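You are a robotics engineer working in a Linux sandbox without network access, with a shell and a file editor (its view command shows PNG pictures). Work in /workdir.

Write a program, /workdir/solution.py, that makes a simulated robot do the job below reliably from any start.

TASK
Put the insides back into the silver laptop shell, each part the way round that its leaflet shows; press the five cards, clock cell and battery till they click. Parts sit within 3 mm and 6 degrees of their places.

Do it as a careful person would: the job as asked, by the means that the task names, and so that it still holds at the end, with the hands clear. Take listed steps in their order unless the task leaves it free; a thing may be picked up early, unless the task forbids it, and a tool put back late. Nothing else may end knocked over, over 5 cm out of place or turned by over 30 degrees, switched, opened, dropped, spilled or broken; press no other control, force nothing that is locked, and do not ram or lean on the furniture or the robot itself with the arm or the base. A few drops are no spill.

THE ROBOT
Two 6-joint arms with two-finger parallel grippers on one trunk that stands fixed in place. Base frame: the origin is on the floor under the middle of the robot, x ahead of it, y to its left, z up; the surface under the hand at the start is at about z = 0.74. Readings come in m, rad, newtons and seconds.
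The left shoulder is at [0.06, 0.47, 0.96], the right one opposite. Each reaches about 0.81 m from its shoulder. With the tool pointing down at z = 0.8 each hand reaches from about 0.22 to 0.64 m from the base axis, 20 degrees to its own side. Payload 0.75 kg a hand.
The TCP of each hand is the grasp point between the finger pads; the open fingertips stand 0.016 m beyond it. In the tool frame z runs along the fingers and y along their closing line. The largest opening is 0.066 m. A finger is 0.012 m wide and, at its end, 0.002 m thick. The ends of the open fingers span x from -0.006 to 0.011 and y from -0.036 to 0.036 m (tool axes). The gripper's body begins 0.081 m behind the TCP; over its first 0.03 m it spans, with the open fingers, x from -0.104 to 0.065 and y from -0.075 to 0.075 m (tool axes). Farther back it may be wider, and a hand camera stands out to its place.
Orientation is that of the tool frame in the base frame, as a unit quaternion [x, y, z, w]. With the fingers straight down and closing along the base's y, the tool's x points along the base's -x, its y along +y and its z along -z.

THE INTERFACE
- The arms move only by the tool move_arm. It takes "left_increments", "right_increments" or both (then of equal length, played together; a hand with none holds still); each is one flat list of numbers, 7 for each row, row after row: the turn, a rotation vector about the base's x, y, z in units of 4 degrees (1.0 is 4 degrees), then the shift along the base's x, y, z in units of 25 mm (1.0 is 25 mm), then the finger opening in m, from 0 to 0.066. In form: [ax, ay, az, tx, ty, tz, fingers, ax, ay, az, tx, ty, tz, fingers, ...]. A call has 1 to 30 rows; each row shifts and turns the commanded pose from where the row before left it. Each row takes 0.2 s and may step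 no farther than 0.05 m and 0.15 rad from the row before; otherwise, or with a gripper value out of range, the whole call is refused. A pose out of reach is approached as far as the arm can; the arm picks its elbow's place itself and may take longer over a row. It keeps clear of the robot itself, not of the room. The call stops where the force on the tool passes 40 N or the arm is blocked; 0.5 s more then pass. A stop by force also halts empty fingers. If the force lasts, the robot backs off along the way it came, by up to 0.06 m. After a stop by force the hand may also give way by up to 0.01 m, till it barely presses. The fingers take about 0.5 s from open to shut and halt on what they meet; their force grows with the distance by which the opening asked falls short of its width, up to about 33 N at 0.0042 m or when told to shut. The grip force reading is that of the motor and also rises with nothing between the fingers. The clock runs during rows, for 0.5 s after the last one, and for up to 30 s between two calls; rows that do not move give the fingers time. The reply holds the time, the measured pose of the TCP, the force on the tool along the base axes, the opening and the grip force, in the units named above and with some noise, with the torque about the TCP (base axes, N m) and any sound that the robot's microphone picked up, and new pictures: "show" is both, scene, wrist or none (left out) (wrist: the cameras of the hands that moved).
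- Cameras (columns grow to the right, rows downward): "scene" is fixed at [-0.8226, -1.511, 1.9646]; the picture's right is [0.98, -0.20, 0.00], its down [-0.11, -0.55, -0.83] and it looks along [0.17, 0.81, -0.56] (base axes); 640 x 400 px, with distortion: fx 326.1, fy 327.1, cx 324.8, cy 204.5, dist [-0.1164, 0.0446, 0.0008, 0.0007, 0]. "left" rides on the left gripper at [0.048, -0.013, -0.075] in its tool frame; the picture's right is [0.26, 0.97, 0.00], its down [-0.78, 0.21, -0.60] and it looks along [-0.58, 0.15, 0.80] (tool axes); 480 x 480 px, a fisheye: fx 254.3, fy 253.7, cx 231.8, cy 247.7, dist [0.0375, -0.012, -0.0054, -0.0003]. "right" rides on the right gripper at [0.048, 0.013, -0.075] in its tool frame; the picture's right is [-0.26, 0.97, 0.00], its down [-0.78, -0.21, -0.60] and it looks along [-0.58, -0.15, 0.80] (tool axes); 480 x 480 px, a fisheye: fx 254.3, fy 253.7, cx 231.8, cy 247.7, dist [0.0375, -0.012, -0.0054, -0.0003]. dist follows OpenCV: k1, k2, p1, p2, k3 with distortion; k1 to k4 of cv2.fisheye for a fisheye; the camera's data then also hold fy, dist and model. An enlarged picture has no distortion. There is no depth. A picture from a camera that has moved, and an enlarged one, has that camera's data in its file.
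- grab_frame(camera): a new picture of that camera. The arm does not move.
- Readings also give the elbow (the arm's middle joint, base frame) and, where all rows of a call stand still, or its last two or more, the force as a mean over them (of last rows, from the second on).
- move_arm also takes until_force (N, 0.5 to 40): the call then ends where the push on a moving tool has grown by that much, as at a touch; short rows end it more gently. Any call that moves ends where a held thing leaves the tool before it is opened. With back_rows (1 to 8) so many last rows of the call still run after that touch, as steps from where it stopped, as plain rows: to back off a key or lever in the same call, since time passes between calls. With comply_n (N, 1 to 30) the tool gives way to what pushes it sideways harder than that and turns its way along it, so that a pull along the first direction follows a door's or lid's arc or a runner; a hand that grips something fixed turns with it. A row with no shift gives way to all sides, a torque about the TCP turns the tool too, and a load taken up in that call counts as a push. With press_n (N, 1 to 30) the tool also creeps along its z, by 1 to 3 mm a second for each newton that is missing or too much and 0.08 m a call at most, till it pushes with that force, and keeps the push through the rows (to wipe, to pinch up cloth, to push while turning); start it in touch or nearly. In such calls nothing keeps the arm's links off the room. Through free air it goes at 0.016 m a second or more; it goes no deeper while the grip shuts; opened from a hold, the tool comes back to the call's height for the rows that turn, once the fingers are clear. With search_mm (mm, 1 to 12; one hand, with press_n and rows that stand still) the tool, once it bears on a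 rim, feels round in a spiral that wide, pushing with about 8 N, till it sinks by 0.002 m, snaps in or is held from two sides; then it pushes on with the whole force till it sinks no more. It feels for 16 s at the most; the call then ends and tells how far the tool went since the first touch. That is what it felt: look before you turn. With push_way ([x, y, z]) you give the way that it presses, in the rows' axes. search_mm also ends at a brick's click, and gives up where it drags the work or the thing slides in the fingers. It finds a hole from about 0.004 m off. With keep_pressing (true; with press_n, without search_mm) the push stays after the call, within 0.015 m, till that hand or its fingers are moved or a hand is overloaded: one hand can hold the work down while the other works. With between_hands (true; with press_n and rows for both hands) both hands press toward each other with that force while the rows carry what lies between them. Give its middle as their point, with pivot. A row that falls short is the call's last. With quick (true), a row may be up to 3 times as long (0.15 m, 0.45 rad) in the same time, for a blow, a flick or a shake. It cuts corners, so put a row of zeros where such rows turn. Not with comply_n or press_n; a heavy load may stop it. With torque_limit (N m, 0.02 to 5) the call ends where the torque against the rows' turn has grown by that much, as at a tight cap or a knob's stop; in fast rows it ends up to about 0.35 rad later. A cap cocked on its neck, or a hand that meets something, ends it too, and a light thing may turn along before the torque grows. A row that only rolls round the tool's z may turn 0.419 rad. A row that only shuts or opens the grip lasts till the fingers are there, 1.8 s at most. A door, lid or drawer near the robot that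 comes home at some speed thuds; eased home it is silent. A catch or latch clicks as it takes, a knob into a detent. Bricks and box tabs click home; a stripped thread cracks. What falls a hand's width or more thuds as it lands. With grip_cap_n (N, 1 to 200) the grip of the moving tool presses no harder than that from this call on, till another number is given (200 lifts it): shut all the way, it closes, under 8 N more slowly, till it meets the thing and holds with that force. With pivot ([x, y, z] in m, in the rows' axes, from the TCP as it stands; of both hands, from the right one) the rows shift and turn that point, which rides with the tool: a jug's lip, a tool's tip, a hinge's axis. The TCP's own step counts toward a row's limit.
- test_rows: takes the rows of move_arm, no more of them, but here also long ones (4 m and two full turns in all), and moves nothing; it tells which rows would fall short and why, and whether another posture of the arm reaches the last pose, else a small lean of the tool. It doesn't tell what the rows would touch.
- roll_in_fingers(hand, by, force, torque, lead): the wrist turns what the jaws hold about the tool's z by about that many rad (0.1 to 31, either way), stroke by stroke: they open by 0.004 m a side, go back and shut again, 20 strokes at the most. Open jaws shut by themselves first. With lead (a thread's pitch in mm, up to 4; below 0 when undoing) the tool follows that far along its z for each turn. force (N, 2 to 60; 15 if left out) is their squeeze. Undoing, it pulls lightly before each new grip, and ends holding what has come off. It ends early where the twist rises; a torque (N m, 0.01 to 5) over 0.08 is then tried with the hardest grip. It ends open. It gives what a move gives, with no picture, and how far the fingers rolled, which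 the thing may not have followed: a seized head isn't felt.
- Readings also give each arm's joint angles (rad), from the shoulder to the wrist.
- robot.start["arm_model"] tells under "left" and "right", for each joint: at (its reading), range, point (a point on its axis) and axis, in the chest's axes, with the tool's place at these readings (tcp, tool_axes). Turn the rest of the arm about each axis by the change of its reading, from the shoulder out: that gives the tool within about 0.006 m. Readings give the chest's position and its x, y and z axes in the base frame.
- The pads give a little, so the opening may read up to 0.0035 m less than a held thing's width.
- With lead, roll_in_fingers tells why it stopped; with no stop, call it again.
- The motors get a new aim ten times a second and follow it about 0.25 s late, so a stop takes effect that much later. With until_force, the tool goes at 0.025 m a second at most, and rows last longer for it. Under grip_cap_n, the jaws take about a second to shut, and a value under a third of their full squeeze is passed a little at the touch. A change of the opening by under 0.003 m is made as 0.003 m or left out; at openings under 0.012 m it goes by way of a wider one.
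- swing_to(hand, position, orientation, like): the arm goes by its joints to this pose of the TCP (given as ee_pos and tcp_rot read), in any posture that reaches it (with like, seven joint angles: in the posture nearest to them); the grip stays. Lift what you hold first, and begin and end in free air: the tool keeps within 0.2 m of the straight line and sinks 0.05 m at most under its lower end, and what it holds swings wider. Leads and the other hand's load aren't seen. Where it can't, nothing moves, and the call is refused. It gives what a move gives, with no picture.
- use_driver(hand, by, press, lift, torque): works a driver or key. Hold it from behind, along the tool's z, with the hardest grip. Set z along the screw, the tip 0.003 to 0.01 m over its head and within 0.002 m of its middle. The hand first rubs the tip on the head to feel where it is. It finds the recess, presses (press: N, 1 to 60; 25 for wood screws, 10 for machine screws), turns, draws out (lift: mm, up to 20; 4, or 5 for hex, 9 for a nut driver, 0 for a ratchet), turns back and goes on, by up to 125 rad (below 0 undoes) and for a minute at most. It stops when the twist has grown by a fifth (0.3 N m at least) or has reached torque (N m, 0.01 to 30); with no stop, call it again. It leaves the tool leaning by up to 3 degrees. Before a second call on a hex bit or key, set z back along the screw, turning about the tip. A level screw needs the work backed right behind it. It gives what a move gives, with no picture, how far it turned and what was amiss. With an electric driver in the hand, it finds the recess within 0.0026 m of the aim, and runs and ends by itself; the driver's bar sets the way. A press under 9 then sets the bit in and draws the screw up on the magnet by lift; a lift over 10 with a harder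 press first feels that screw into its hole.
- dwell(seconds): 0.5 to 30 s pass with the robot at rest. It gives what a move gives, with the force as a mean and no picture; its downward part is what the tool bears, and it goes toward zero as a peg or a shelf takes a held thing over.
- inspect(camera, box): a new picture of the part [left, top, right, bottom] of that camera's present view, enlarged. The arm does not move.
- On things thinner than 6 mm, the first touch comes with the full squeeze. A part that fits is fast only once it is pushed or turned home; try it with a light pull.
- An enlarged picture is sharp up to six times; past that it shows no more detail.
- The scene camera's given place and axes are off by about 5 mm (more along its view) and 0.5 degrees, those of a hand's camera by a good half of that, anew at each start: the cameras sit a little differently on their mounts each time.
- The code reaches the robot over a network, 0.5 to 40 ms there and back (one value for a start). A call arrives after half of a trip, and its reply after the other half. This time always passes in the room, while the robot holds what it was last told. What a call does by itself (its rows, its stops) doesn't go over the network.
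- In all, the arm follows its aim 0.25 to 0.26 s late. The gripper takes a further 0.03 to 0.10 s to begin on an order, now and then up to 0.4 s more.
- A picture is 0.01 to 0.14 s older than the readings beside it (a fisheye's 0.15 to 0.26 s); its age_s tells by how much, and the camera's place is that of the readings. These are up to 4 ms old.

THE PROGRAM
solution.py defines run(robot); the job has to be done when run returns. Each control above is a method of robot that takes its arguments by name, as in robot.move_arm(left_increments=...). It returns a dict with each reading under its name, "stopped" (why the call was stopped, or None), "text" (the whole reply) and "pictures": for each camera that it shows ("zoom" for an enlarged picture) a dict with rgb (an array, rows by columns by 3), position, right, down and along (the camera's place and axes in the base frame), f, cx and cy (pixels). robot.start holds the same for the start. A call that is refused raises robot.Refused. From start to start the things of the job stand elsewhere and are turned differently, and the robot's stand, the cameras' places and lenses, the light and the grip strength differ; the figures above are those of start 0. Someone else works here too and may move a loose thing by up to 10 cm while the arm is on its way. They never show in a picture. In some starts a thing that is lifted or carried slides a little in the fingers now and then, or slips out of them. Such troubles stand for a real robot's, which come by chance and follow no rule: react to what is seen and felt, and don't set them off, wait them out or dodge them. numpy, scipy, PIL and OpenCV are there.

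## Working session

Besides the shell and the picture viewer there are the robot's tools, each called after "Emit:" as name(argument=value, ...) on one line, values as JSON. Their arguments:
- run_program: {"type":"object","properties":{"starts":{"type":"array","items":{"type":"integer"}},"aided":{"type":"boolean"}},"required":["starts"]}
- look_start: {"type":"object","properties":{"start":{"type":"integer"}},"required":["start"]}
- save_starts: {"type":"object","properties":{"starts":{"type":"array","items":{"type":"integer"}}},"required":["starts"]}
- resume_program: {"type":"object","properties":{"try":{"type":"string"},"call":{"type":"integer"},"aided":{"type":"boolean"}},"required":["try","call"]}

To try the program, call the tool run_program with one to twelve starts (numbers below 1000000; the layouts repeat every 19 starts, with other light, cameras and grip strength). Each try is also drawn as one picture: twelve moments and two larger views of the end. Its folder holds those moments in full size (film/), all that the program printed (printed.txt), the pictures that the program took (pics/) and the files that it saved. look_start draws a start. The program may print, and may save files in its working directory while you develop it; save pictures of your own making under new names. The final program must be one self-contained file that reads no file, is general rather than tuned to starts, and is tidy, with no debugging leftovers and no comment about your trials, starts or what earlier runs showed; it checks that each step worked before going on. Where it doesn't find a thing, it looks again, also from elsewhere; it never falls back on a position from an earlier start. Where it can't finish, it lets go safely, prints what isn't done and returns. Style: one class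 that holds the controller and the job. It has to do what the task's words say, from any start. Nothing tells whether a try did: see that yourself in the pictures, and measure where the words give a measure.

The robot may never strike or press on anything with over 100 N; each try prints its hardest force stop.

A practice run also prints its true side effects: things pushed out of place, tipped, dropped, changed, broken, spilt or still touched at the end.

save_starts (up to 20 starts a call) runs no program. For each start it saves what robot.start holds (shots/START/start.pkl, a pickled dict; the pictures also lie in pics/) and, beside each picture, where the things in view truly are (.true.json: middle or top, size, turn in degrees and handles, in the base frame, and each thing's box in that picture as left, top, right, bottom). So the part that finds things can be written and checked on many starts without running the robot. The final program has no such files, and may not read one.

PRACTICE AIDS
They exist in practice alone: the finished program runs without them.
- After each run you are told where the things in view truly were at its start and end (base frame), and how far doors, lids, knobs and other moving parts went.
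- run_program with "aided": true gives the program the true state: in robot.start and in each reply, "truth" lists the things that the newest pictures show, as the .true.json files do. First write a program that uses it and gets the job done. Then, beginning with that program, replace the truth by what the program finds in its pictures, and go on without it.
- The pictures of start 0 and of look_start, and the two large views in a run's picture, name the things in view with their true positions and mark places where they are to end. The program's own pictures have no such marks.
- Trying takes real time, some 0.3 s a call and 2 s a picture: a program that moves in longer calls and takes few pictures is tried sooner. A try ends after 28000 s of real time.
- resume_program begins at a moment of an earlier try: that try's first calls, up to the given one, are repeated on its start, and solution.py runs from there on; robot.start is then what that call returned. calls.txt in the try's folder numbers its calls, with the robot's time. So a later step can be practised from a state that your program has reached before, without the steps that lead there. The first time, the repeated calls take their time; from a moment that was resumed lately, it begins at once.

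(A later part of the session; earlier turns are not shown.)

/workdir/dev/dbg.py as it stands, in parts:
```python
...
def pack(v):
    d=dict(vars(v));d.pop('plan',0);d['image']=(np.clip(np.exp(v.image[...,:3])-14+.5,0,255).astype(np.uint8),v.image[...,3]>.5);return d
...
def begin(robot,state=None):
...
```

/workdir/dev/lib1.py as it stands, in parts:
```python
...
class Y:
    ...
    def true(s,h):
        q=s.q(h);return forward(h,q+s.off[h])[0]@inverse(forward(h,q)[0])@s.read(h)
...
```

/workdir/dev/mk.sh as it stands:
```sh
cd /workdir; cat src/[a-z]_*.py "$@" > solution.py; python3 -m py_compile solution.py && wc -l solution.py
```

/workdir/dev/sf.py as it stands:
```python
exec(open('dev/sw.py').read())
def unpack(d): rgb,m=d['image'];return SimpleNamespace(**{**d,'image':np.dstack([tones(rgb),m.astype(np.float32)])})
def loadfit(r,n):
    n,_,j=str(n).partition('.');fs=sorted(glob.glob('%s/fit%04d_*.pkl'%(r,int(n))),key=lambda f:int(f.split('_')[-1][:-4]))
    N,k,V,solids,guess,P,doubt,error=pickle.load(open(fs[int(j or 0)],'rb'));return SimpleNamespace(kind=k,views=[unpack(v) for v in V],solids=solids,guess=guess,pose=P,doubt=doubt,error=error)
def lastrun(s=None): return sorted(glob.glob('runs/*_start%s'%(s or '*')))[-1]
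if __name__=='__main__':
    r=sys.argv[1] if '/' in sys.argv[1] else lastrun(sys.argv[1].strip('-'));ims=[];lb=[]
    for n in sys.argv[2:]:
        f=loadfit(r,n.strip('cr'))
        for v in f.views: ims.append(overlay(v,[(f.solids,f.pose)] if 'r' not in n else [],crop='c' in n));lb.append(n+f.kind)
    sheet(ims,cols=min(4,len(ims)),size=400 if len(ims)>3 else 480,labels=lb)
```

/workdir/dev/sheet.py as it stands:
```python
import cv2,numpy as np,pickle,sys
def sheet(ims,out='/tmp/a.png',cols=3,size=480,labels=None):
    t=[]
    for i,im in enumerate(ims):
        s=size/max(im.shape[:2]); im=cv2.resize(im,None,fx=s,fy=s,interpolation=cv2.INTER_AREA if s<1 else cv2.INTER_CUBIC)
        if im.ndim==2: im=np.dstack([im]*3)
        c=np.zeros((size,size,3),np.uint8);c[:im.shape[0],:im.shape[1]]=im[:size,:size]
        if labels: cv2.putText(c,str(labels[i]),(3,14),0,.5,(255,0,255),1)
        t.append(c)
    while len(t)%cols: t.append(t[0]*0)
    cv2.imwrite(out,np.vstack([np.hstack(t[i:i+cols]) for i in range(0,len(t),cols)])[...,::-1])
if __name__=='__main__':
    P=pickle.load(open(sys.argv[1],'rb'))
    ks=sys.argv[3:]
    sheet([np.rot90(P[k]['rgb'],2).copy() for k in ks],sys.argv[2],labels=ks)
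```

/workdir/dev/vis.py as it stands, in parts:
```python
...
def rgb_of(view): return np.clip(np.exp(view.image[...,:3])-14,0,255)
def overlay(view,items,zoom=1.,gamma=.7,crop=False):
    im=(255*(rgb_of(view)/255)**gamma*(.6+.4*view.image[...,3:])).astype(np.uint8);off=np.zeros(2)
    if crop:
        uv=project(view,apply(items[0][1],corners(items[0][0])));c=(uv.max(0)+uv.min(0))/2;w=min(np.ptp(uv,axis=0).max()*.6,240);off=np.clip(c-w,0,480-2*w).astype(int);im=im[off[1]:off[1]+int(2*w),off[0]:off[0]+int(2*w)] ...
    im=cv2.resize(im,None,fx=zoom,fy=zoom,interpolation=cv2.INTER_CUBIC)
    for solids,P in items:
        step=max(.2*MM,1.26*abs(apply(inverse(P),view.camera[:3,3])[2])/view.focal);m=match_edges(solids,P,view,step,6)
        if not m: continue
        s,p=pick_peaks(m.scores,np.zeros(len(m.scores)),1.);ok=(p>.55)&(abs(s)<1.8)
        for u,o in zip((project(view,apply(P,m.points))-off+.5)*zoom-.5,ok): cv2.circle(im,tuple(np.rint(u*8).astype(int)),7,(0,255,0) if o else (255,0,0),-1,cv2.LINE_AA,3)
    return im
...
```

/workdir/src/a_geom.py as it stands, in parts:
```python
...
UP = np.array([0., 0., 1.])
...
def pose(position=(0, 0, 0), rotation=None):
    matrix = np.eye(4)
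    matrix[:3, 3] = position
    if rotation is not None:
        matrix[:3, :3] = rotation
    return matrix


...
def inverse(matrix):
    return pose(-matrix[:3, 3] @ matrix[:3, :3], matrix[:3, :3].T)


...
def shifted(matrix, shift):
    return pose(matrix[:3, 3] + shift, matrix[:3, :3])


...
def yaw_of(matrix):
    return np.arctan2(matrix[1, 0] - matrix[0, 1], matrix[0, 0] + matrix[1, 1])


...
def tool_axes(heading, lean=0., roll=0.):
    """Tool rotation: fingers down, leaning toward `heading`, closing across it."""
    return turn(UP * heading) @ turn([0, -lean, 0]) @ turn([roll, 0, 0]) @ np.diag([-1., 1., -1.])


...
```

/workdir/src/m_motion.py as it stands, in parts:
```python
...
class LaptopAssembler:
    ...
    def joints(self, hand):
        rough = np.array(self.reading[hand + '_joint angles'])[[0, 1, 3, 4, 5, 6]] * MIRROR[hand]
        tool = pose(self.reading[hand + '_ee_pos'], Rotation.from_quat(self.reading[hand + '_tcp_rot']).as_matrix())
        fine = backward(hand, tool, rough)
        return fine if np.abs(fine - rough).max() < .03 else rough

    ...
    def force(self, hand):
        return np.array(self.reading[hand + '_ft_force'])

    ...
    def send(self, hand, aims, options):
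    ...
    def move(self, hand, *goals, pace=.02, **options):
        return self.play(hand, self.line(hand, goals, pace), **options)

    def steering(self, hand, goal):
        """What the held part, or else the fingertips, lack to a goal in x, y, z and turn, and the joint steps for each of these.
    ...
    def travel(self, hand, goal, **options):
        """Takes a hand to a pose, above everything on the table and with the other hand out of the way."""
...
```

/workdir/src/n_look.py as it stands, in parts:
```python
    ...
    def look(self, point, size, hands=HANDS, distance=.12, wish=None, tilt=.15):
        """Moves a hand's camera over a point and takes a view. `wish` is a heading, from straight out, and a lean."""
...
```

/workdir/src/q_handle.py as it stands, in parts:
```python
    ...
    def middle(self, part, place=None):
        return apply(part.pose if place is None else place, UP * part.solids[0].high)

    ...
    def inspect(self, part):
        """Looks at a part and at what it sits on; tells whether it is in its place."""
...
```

View /workdir/runs/038_start3/film.png

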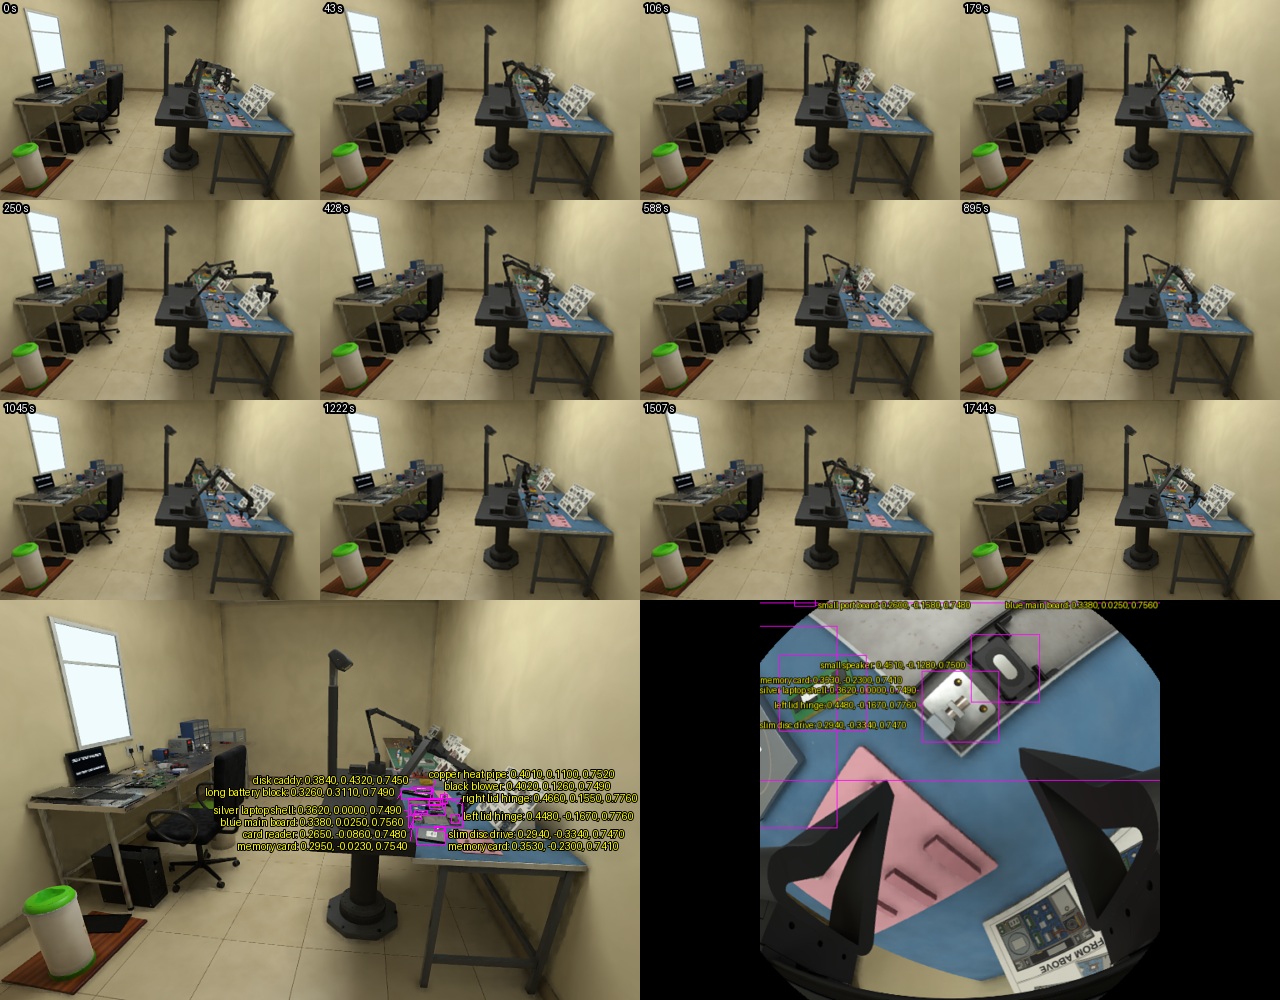

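```bash
cd /workdir; grep 'fit hinge' runs/038_start3/log.txt; python3 dev/sf.py runs/038_start3 1123.0cr 1125cr 1137c 1190.1c 1192.0cr 1194cr 1212.0cr 1214c 1223c 1242.1c 1255c 1273.1c
```

```text
1123      fit hinge q0.84 n312 [0.2 -0.3 -1.2 | -0.3 0.4 -0.4]
1123      fit hinge q0.44 n168 [-2.2 -2.2 -0.7 | 0.3 -0.2 -0.4]
1123      fit hinge q0.56 n248 [-0.2 0.3 -1.2 | 0.1 -1.6 -0.4]
1123      fit hinge q0.45 n172 [-1.6 2.3 0.1 | -1.0 0.7 -0.3]
1126      fit hinge q0.72 n296 [0.5 -0.1 0.1 | 0.3 -0.2 -0.0]
1135      fit hinge q0.83 n273 [-0.2 0.7 0.9 | 0.3 -3.6 -0.9]
1138      fit hinge q0.84 n276 [0.1 0.0 -0.0 | -0.1 -0.2 0.2]
1190      fit hinge q0.91 n229 [-0.2 0.8 -2.1 | 0.5 1.6 1.9]
1192      fit hinge q0.82 n292 [0.3 -0.4 -0.6 | -0.7 -0.1 -0.1]
1192      fit hinge q0.45 n181 [-1.7 -3.1 7.3 | 0.3 -3.5 -0.3]
1192      fit hinge q0.52 n214 [-0.4 0.4 -0.6 | -0.6 -2.3 -0.0]
1192      fit hinge q0.47 n184 [-0.3 3.1 7.7 | -0.3 -0.8 -0.0]
1194      fit hinge q0.77 n260 [-0.1 -0.4 -0.0 | 0.1 -0.0 -0.1]
1203      fit hinge q0.89 n209 [-0.5 0.0 0.9 | -1.0 -1.5 -0.1]
1212      fit hinge q0.82 n300 [1.0 -0.4 -2.8 | -0.0 0.3 -1.3]
1212      fit hinge q0.46 n167 [-2.1 -3.2 -0.1 | 0.5 -0.2 -1.3]
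1212      fit hinge q0.52 n212 [-1.1 0.4 -2.7 | -0.2 -0.8 -1.3]
1212      fit hinge q0.47 n176 [-1.3 3.2 -0.2 | -0.5 -0.6 -1.1]
1215      fit hinge q0.87 n416 [-0.2 0.1 1.7 | -0.2 -0.4 0.1]
1223      fit hinge q0.86 n356 [-0.5 1.6 0.2 | 0.4 0.2 0.3]
1225      fit hinge q0.90 n444 [0.3 0.1 0.6 | -0.6 -0.2 -0.3]
1242      fit hinge q0.51 n138 [-0.1 -5.1 -1.2 | -6.2 0.9 0.3]
1244      fit hinge q0.76 n279 [-0.3 5.7 1.3 | 1.4 0.7 0.6]
1244      fit hinge q0.43 n170 [-2.1 -4.0 4.5 | -0.5 -2.5 -0.6]
1244      fit hinge q0.48 n194 [0.1 -5.6 1.7 | -0.9 -3.1 0.5]
1244      fit hinge q0.36 n170 [2.1 3.1 9.8 | 0.1 -0.4 -1.2]
1246      fit hinge q0.68 n361 [-0.0 -0.4 1.5 | 1.9 -0.4 -0.5]
1255      fit hinge q0.79 n323 [-0.2 -0.6 0.7 | 3.7 0.7 0.1]
1257      fit hinge q0.72 n298 [0.0 -0.3 0.4 | 0.0 -0.1 0.1]
1273      fit hinge q0.87 n223 [0.2 -0.1 -3.0 | 0.3 0.4 -0.1]Traceback (most recent call last):
  File "/workdir/dev/sf.py", line 11, in <module>
    for v in f.views: ims.append(overlay(v,[(f.solids,f.pose)] if 'r' not in n else [],crop='c' in n));lb.append(n+f.kind)
                                 ~~~~~~~^^^^^^^^^^^^^^^^^^^^^^^^^^^^^^^^^^^^^^^^^^^^^^^^^^^^^^^^^^^^^
  File "<string>", line 10, in overlay
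IndexError: list index out of range
```

View /tmp/a.png

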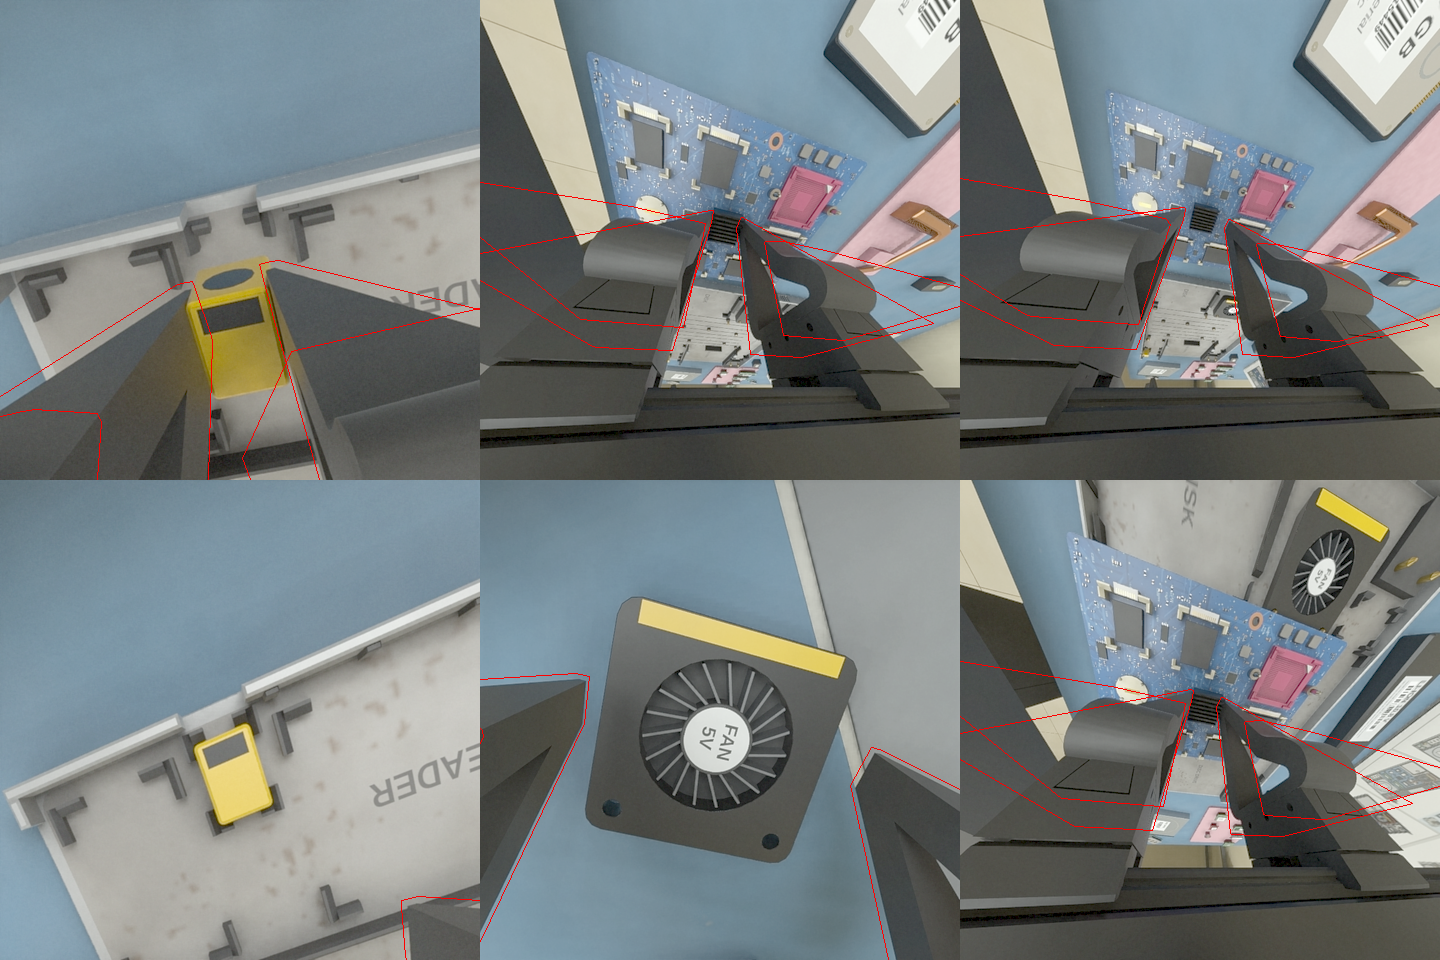

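```bash
cd /workdir; sed -i "s/overlay(v,\[(f.solids,f.pose)\] if 'r' not in n else \[\],crop='c' in n)/overlay(v,[(f.solids,f.pose)],crop='c' in n,raw='r' in n)/" dev/sf.py; sed -i 's/def overlay(view,items,zoom=1.,gamma=.7,crop=False):/def overlay(view,items,zoom=1.,gamma=.7,crop=False,raw=False):/; s/    for solids,P in items:/    for solids,P in items*(not raw):/' dev/vis.py; rm /tmp/a.png; python3 dev/sf.py runs/038_start3 1123.0cr 1126cr 1138c 1190.1c 1192.0cr 1194cr 1212.0cr 1215cr 1223c 1242.1c 1255c 1273.1c
```

```text
(no output)
```

View /tmp/a.png

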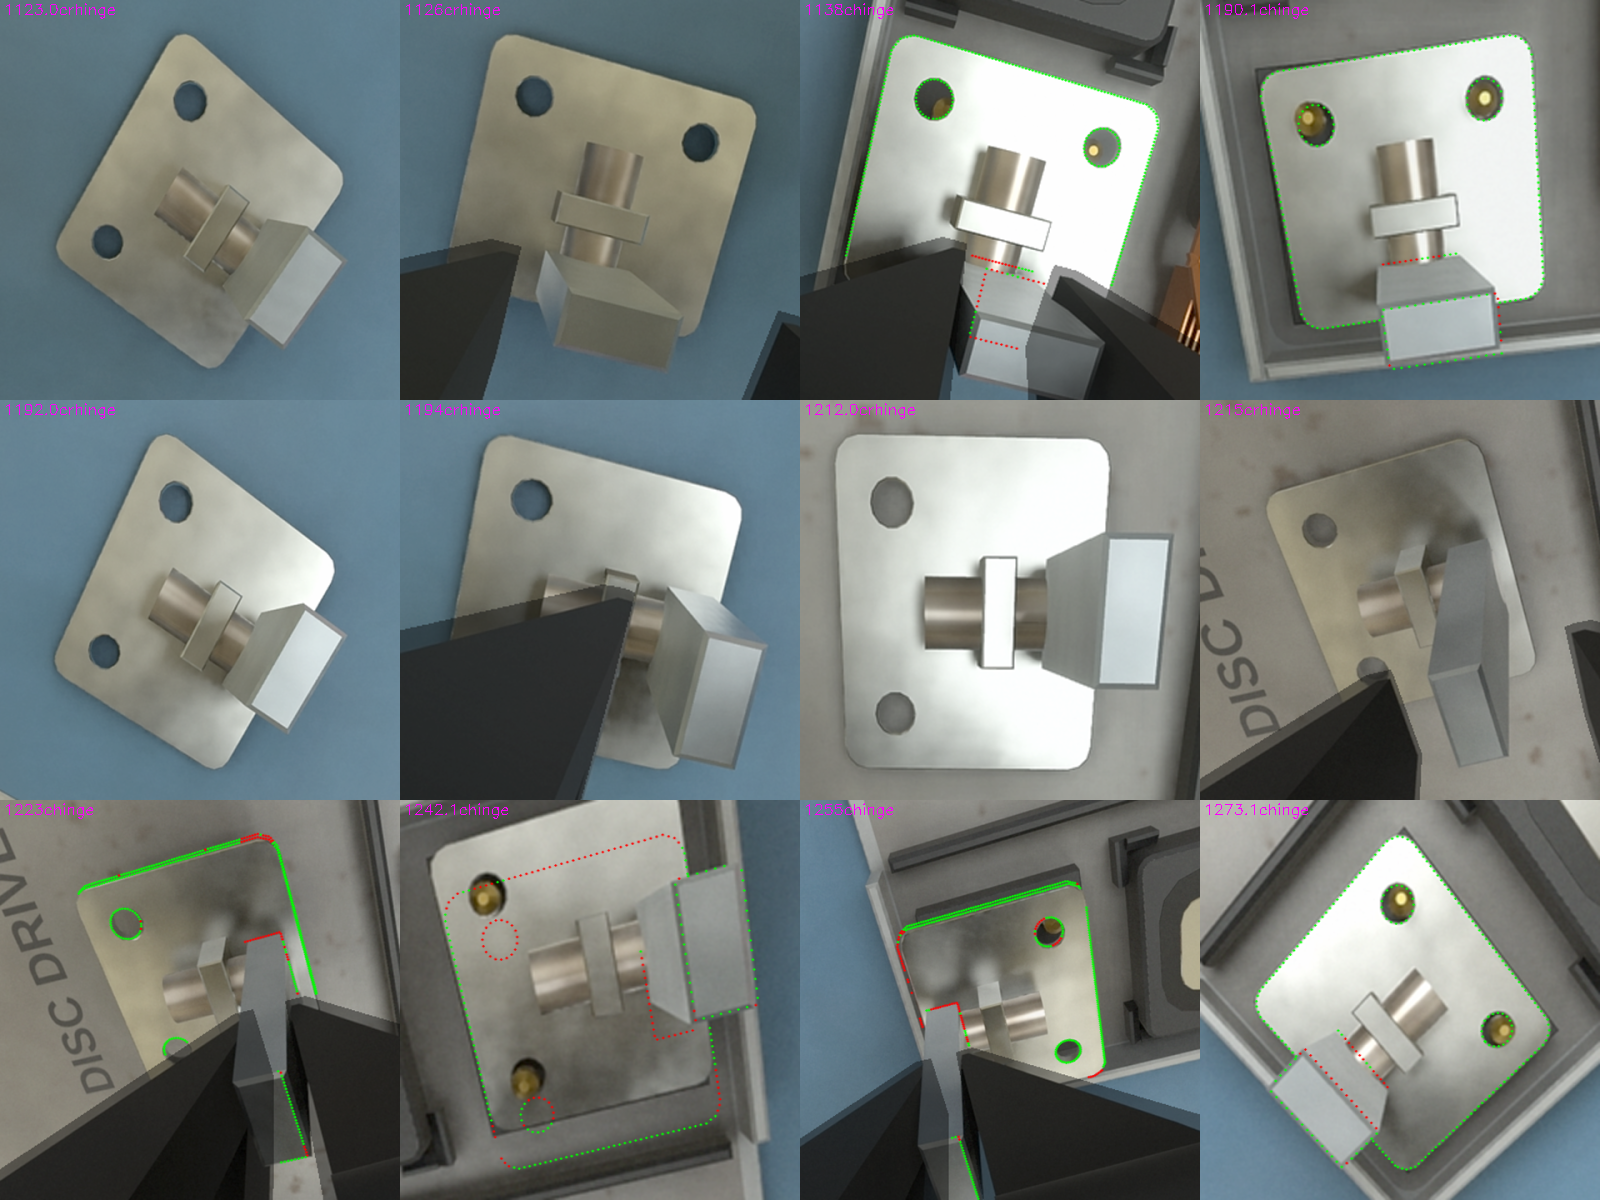

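```bash
cd /workdir; cat > /tmp/q.py <<'E'
import json,glob
for s in range(19):
    T={}
    for f in glob.glob('shots/%d/pics/000_*.true.json'%s):
        for t in json.load(open(f))['things']: T[t['name'],t['centre'][0],t['centre'][1]]=t
    sh=[t for t in T.values() if 'shell' in t['name']][0]
    print(s,sh['centre'][:2],sh['yaw'],[(t['name'][:5],t['centre'][:2],t['yaw']) for t in sorted(T.values(),key=lambda t:t['name']) if 'hinge' in t['name'] or 'speaker' in t['name']])
    if s==3: print([t for t in T.values() if 'hinge' in t['name']]);print({k:v for k,v in json.load(open(f)).items() if k!='things'})
E
python3 /tmp/q.py
```

```text
0 [0.413, 0.029] 96.0 [('left ', [0.673, 0.413], -49.0), ('right', [0.666, 0.35], 83.0), ('small', [0.588, 0.287], -88.0), ('small', [0.616, -0.101], -66.0)]
1 [0.458, 0.088] -91.0 [('left ', [0.637, 0.234], -125.0), ('right', [0.777, 0.435], -67.0), ('small', [0.713, 0.453], -111.0), ('small', [0.73, -0.309], 174.0)]
2 [0.376, -0.015] 88.0 [('left ', [0.568, 0.165], 79.0), ('right', [0.631, 0.091], 82.0), ('small', [0.716, 0.337], -43.0), ('small', [0.728, -0.267], 179.0)]
3 [0.363, 0.001] -93.0 [('left ', [0.563, 0.481], 0.0), ('right', [0.688, 0.348], -163.0), ('small', [0.654, 0.263], 102.0), ('small', [0.535, -0.172], -170.0)]
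[{'name': 'left lid hinge', 'centre': [0.563, 0.481, 0.766], 'size': [0.034, 0.038, 0.052], 'yaw': 0.0, 'tilt': 0, 'foot_top_z': [0.74, 0.792], 'box': [378, 301, 390, 310]}, {'name': 'right lid hinge', 'centre': [0.688, 0.348, 0.766], 'size': [0.034, 0.038, 0.052], 'yaw': -163.0, 'tilt': 0, 'foot_top_z': [0.74, 0.792], 'box': [300, 331, 323, 356]}]
{'time_s': 0.0}
4 [0.372, 0.053] -86.0 [('left ', [0.502, 0.562], -170.0), ('right', [0.577, 0.181], 161.0), ('small', [0.587, 0.279], -63.0), ('small', [0.664, -0.336], -178.0)]
5 [0.421, -0.001] -92.0 [('left ', [0.643, 0.273], -96.0), ('right', [0.616, 0.174], 48.0), ('small', [0.696, 0.371], 19.0), ('small', [0.635, -0.166], -45.0)]
6 [0.435, -0.055] -88.0 [('left ', [0.605, 0.128], -43.0), ('right', [0.692, 0.284], -176.0), ('small', [0.631, -0.225], 64.0), ('small', [0.69, -0.283], 161.0)]
7 [0.392, 0.04] -90.0 [('right', [0.626, 0.322], 2.0), ('small', [0.708, 0.312], 66.0), ('small', [0.625, -0.225], -72.0)]
8 [0.347, -0.016] -88.0 [('right', [0.716, 0.351], 36.0), ('small', [0.57, -0.186], -22.0), ('small', [0.692, -0.396], -83.0)]
9 [0.421, 0.04] -89.0 [('left ', [0.695, 0.496], 149.0), ('right', [0.694, 0.422], 77.0), ('small', [0.712, 0.35], 12.0), ('small', [0.605, -0.086], -115.0)]
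10 [0.323, 0.046] -95.0 [('left ', [0.53, 0.556], -1.0), ('right', [0.55, 0.455], -70.0), ('small', [0.568, 0.222], -153.0), ('small', [0.692, -0.331], -95.0)]
11 [0.391, 0.138] -87.0 [('left ', [0.67, 0.336], 143.0), ('right', [0.661, 0.447], -6.0), ('small', [0.564, 0.3], -161.0), ('small', [0.607, -0.025], -139.0)]
12 [0.365, 0.135] -92.0 [('left ', [0.592, 0.369], 158.0), ('right', [0.66, 0.518], 15.0), ('small', [0.653, 0.409], 156.0), ('small', [0.548, -0.061], -109.0)]
13 [0.365, 0.094] -93.0 [('left ', [0.724, 0.394], -167.0), ('right', [0.576, 0.264], 90.0), ('small', [0.539, 0.168], 3.0), ('small', [0.539, -0.073], -25.0)]
14 [0.432, -0.032] -90.0 [('left ', [0.617, 0.198], 89.0), ('right', [0.609, 0.399], -106.0), ('small', [0.61, -0.274], -174.0)]
15 [0.379, 0.088] -93.0 [('left ', [0.672, 0.416], -68.0), ('right', [0.601, 0.334], 59.0), ('small', [0.537, 0.564], -77.0), ('small', [0.599, -0.099], -169.0)]
16 [0.384, 0.104] -94.0 [('left ', [0.606, 0.429], -26.0), ('right', [0.593, 0.289], -6.0), ('small', [0.595, 0.539], 30.0), ('small', [0.659, -0.255], -139.0)]
17 [0.347, 0.046] -94.0 [('left ', [0.567, 0.204], 87.0), ('right', [0.693, 0.267], -2.0), ('small', [0.625, 0.361], -112.0), ('small', [0.591, -0.095], -82.0)]
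18 [0.437, -0.008] -89.0 [('left ', [0.602, 0.208], -180.0), ('right', [0.759, 0.328], 139.0), ('small', [0.649, 0.149], -56.0), ('small', [0.695, -0.305], 38.0)]
```

```bash
cd /workdir; cat > dev/t20.py <<'E'
def run(robot):
    a=begin(robot,'038_start3/state0466.pkl');p=a.parts[6];h='right'
    tip=p.pose@pose((0,.008,.0028),tool_axes(yaw_of(inverse(p.pose)@a.tip(h))+np.pi))
    a.travel(h,shifted(tip,UP*.012),opening=0,grip_cap_n=10);print(a.steering(h,tip)[0]*1e3)
    for f in(2,8,15,25):
        a.send(h,[a.aim[h]]*10,dict(press_n=f,push_way=[0,0,-1]));print(f,a.steering(h,tip)[0]*1e3,a.force(h),a.reading['text'][:330] if f in(2,25) else a.reading['text'][:60]);a.aim[h]=a.joints(h)
    print({k:v for k,v in a.reading.items() if k not in('truth','text','pictures') and 'left' not in k and 'right' not in k},a.reading['text'][-300:])
    a.move(h,shifted(a.tip(h),UP*.03));a.inspect(p)
    v=a.look(a.middle(p),.09,wish=(0,35));pickle.dump(pack(v),open('v.pkl','wb'))
E
bash dev/mk.sh dev/dbg.py dev/t20.py
```

```text
1317 solution.py
```

Emit:
resume_program(try="runs/038_start3", call=466, aided=true)

```text
start 3: the program ran to its end; ended at 722 s after 11 calls; force stops 0; side effects: none; picture: runs/039_start3/film.png
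truly, at the start (base frame, m): silver laptop shell middle [0.363, 0.001, 0.749], turned -93.0 degrees; blue main board middle [0.299, 0.289, 0.748], turned -90.0 degrees; black blower middle [0.259, 0.488, 0.745], turned -36.0 degrees; disk caddy middle [0.384, 0.432, 0.745], turned -99.0 degrees; slim disc drive middle [0.294, -0.334, 0.747], turned -104.0 degrees; card reader middle [0.273, -0.478, 0.744], turned 129.0 degrees; small port board middle [0.638, -0.456, 0.744], turned 59.0 degrees; yellow charging jack middle [0.307, -0.228, 0.747], turned -102.0 degrees; small speaker middle [0.654, 0.263, 0.746], turned 102.0 degrees; left lid hinge middle [0.563, 0.481, 0.766], turned 0.0 degrees; small speaker middle [0.535, -0.172, 0.746], turned -170.0 degrees; right lid hinge middle [0.688, 0.348, 0.766], turned -163.0 degrees; copper heat pipe middle [0.489, 0.28, 0.746], turned -97.0 degrees; dual core chip middle [0.531, -0.464, 0.755], turned -2.0 degrees; long battery block middle [0.558, 0.025, 0.749], turned -79.0 degrees; memory card middle [0.538, -0.268, 0.754], turned -92.0 degrees
truly, at the end (base frame, m): silver laptop shell middle [0.364, 0.001, 0.749], turned -93.0 degrees; blue main board middle [0.34, 0.025, 0.756], turned -93.0 degrees; black blower middle [0.403, 0.127, 0.749], turned -93.0 degrees; disk caddy middle [0.384, 0.432, 0.745], turned -99.0 degrees; slim disc drive middle [0.294, -0.334, 0.747], turned -104.0 degrees; card reader middle [0.273, -0.478, 0.744], turned 129.0 degrees; small port board middle [0.638, -0.456, 0.744], turned 59.0 degrees; yellow charging jack middle [0.248, -0.129, 0.751], turned -93.0 degrees; small speaker middle [0.654, 0.263, 0.746], turned 102.0 degrees; left lid hinge middle [0.563, 0.481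, 0.766], turned 0.0 degrees; small speaker middle [0.535, -0.172, 0.746], turned -170.0 degrees; right lid hinge middle [0.688, 0.348, 0.766], turned -163.0 degrees; copper heat pipe middle [0.403, 0.111, 0.752], turned -94.0 degrees; dual core chip middle [0.399, 0.057, 0.753], turned -93.0 degrees; long battery block middle [0.558, 0.025, 0.749], turned -79.0 degrees; memory card middle [0.353, -0.23, 0.741], turned 149.0 degrees
[ -1.   -2.2 -15.1   2.7]
2 [-0.9 -1.8  0.9  4.3] [ 0.2 -0.1  2.1] clock: 702.4
left_ee_pos: [0.3086, 0.4739, 0.9468]
left_tcp_rot: [0.016, 1.0, 0.011, 0.022]
left_ft_force: [-0.1, -0.5, -0.2]
left_mean force: [0.01, -0.07, -0.07]
left_wrist_torque: [0.0, 0.03, -0.01]
left_finger_gap: 0.066
left_finger_force: 0.2
left_joint angles: [0.002, -0.314, 0.0, 2.288, -0.023, 1.126, -0.021]
left_elbow: 
8 [-1.6 -2.5  2.9  2.4] [-1.5 -1.4 10.3] clock: 705.0
left_ee_pos: [0.3086, 0.4739, 0.9468]
left_tcp_
15 [-2.  -3.   3.1  2.3] [-3.  -4.8 15.9] clock: 707.5
left_ee_pos: [0.3086, 0.4739, 0.9468]
left_tcp_
25 [-2.2 -3.   3.2  3.8] [ -7.7 -11.5  27.6] clock: 710.0
left_ee_pos: [0.3086, 0.4739, 0.9468]
left_tcp_rot: [0.016, 1.0, 0.011, 0.022]
left_ft_force: [0.1, -0.1, 0.2]
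left_mean force: [0.12, -0.03, -0.22]
left_wrist_torque: [0.03, -0.01, 0.03]
left_finger_gap: 0.066
left_finger_force: 0.0
left_joint angles: [0.002, -0.314, 0.0, 2.288, -0.023, 1.126, -0.021]
left_elbow: [
{'stopped': None, 'clock': 710.0, 'chest position': [-0.0004, -0.0003, 0.96], 'chest axes': [[1.0, 0.0, 0.0004], [0.0, 1.0, 0.0002], [-0.0004, -0.0002, 1.0]]} _force: 0.1
right_joint angles: [1.063, 0.787, 0.0, 1.342, 0.037, 0.997, -0.831]
right_elbow: [0.184, -0.248, 1.1299]
right joints allow a turn about the tool's z of: [3.84, -2.094]
chest position: [-0.0004, -0.0003, 0.96]
chest axes: [[1.0, 0.0, 0.0004], [0.0, 1.0, 0.0002], [-0.0004, -0.0002, 1.0]]
```

```bash
cd /workdir; r=$(ls -d runs/* | tail -1); cat $r/log.txt; python3 dev/sf.py runs/038_start3 345c 352c 375c 387.1c 453.1c 265.1c 311.1c 341.1 468.0c 470c 479.0c 802.1c
```

```text
474      fit board q0.83 n243 [-1.2 1.2 -1.3 | 0.0 0.0 0.1]
474      fit memory q0.85 n403 [-0.4 0.1 -2.3 | -0.7 0.1 -0.1]
474    inspect memory False [-0.1 0.1 0.0 | -0.5 0.4 0.1]
```

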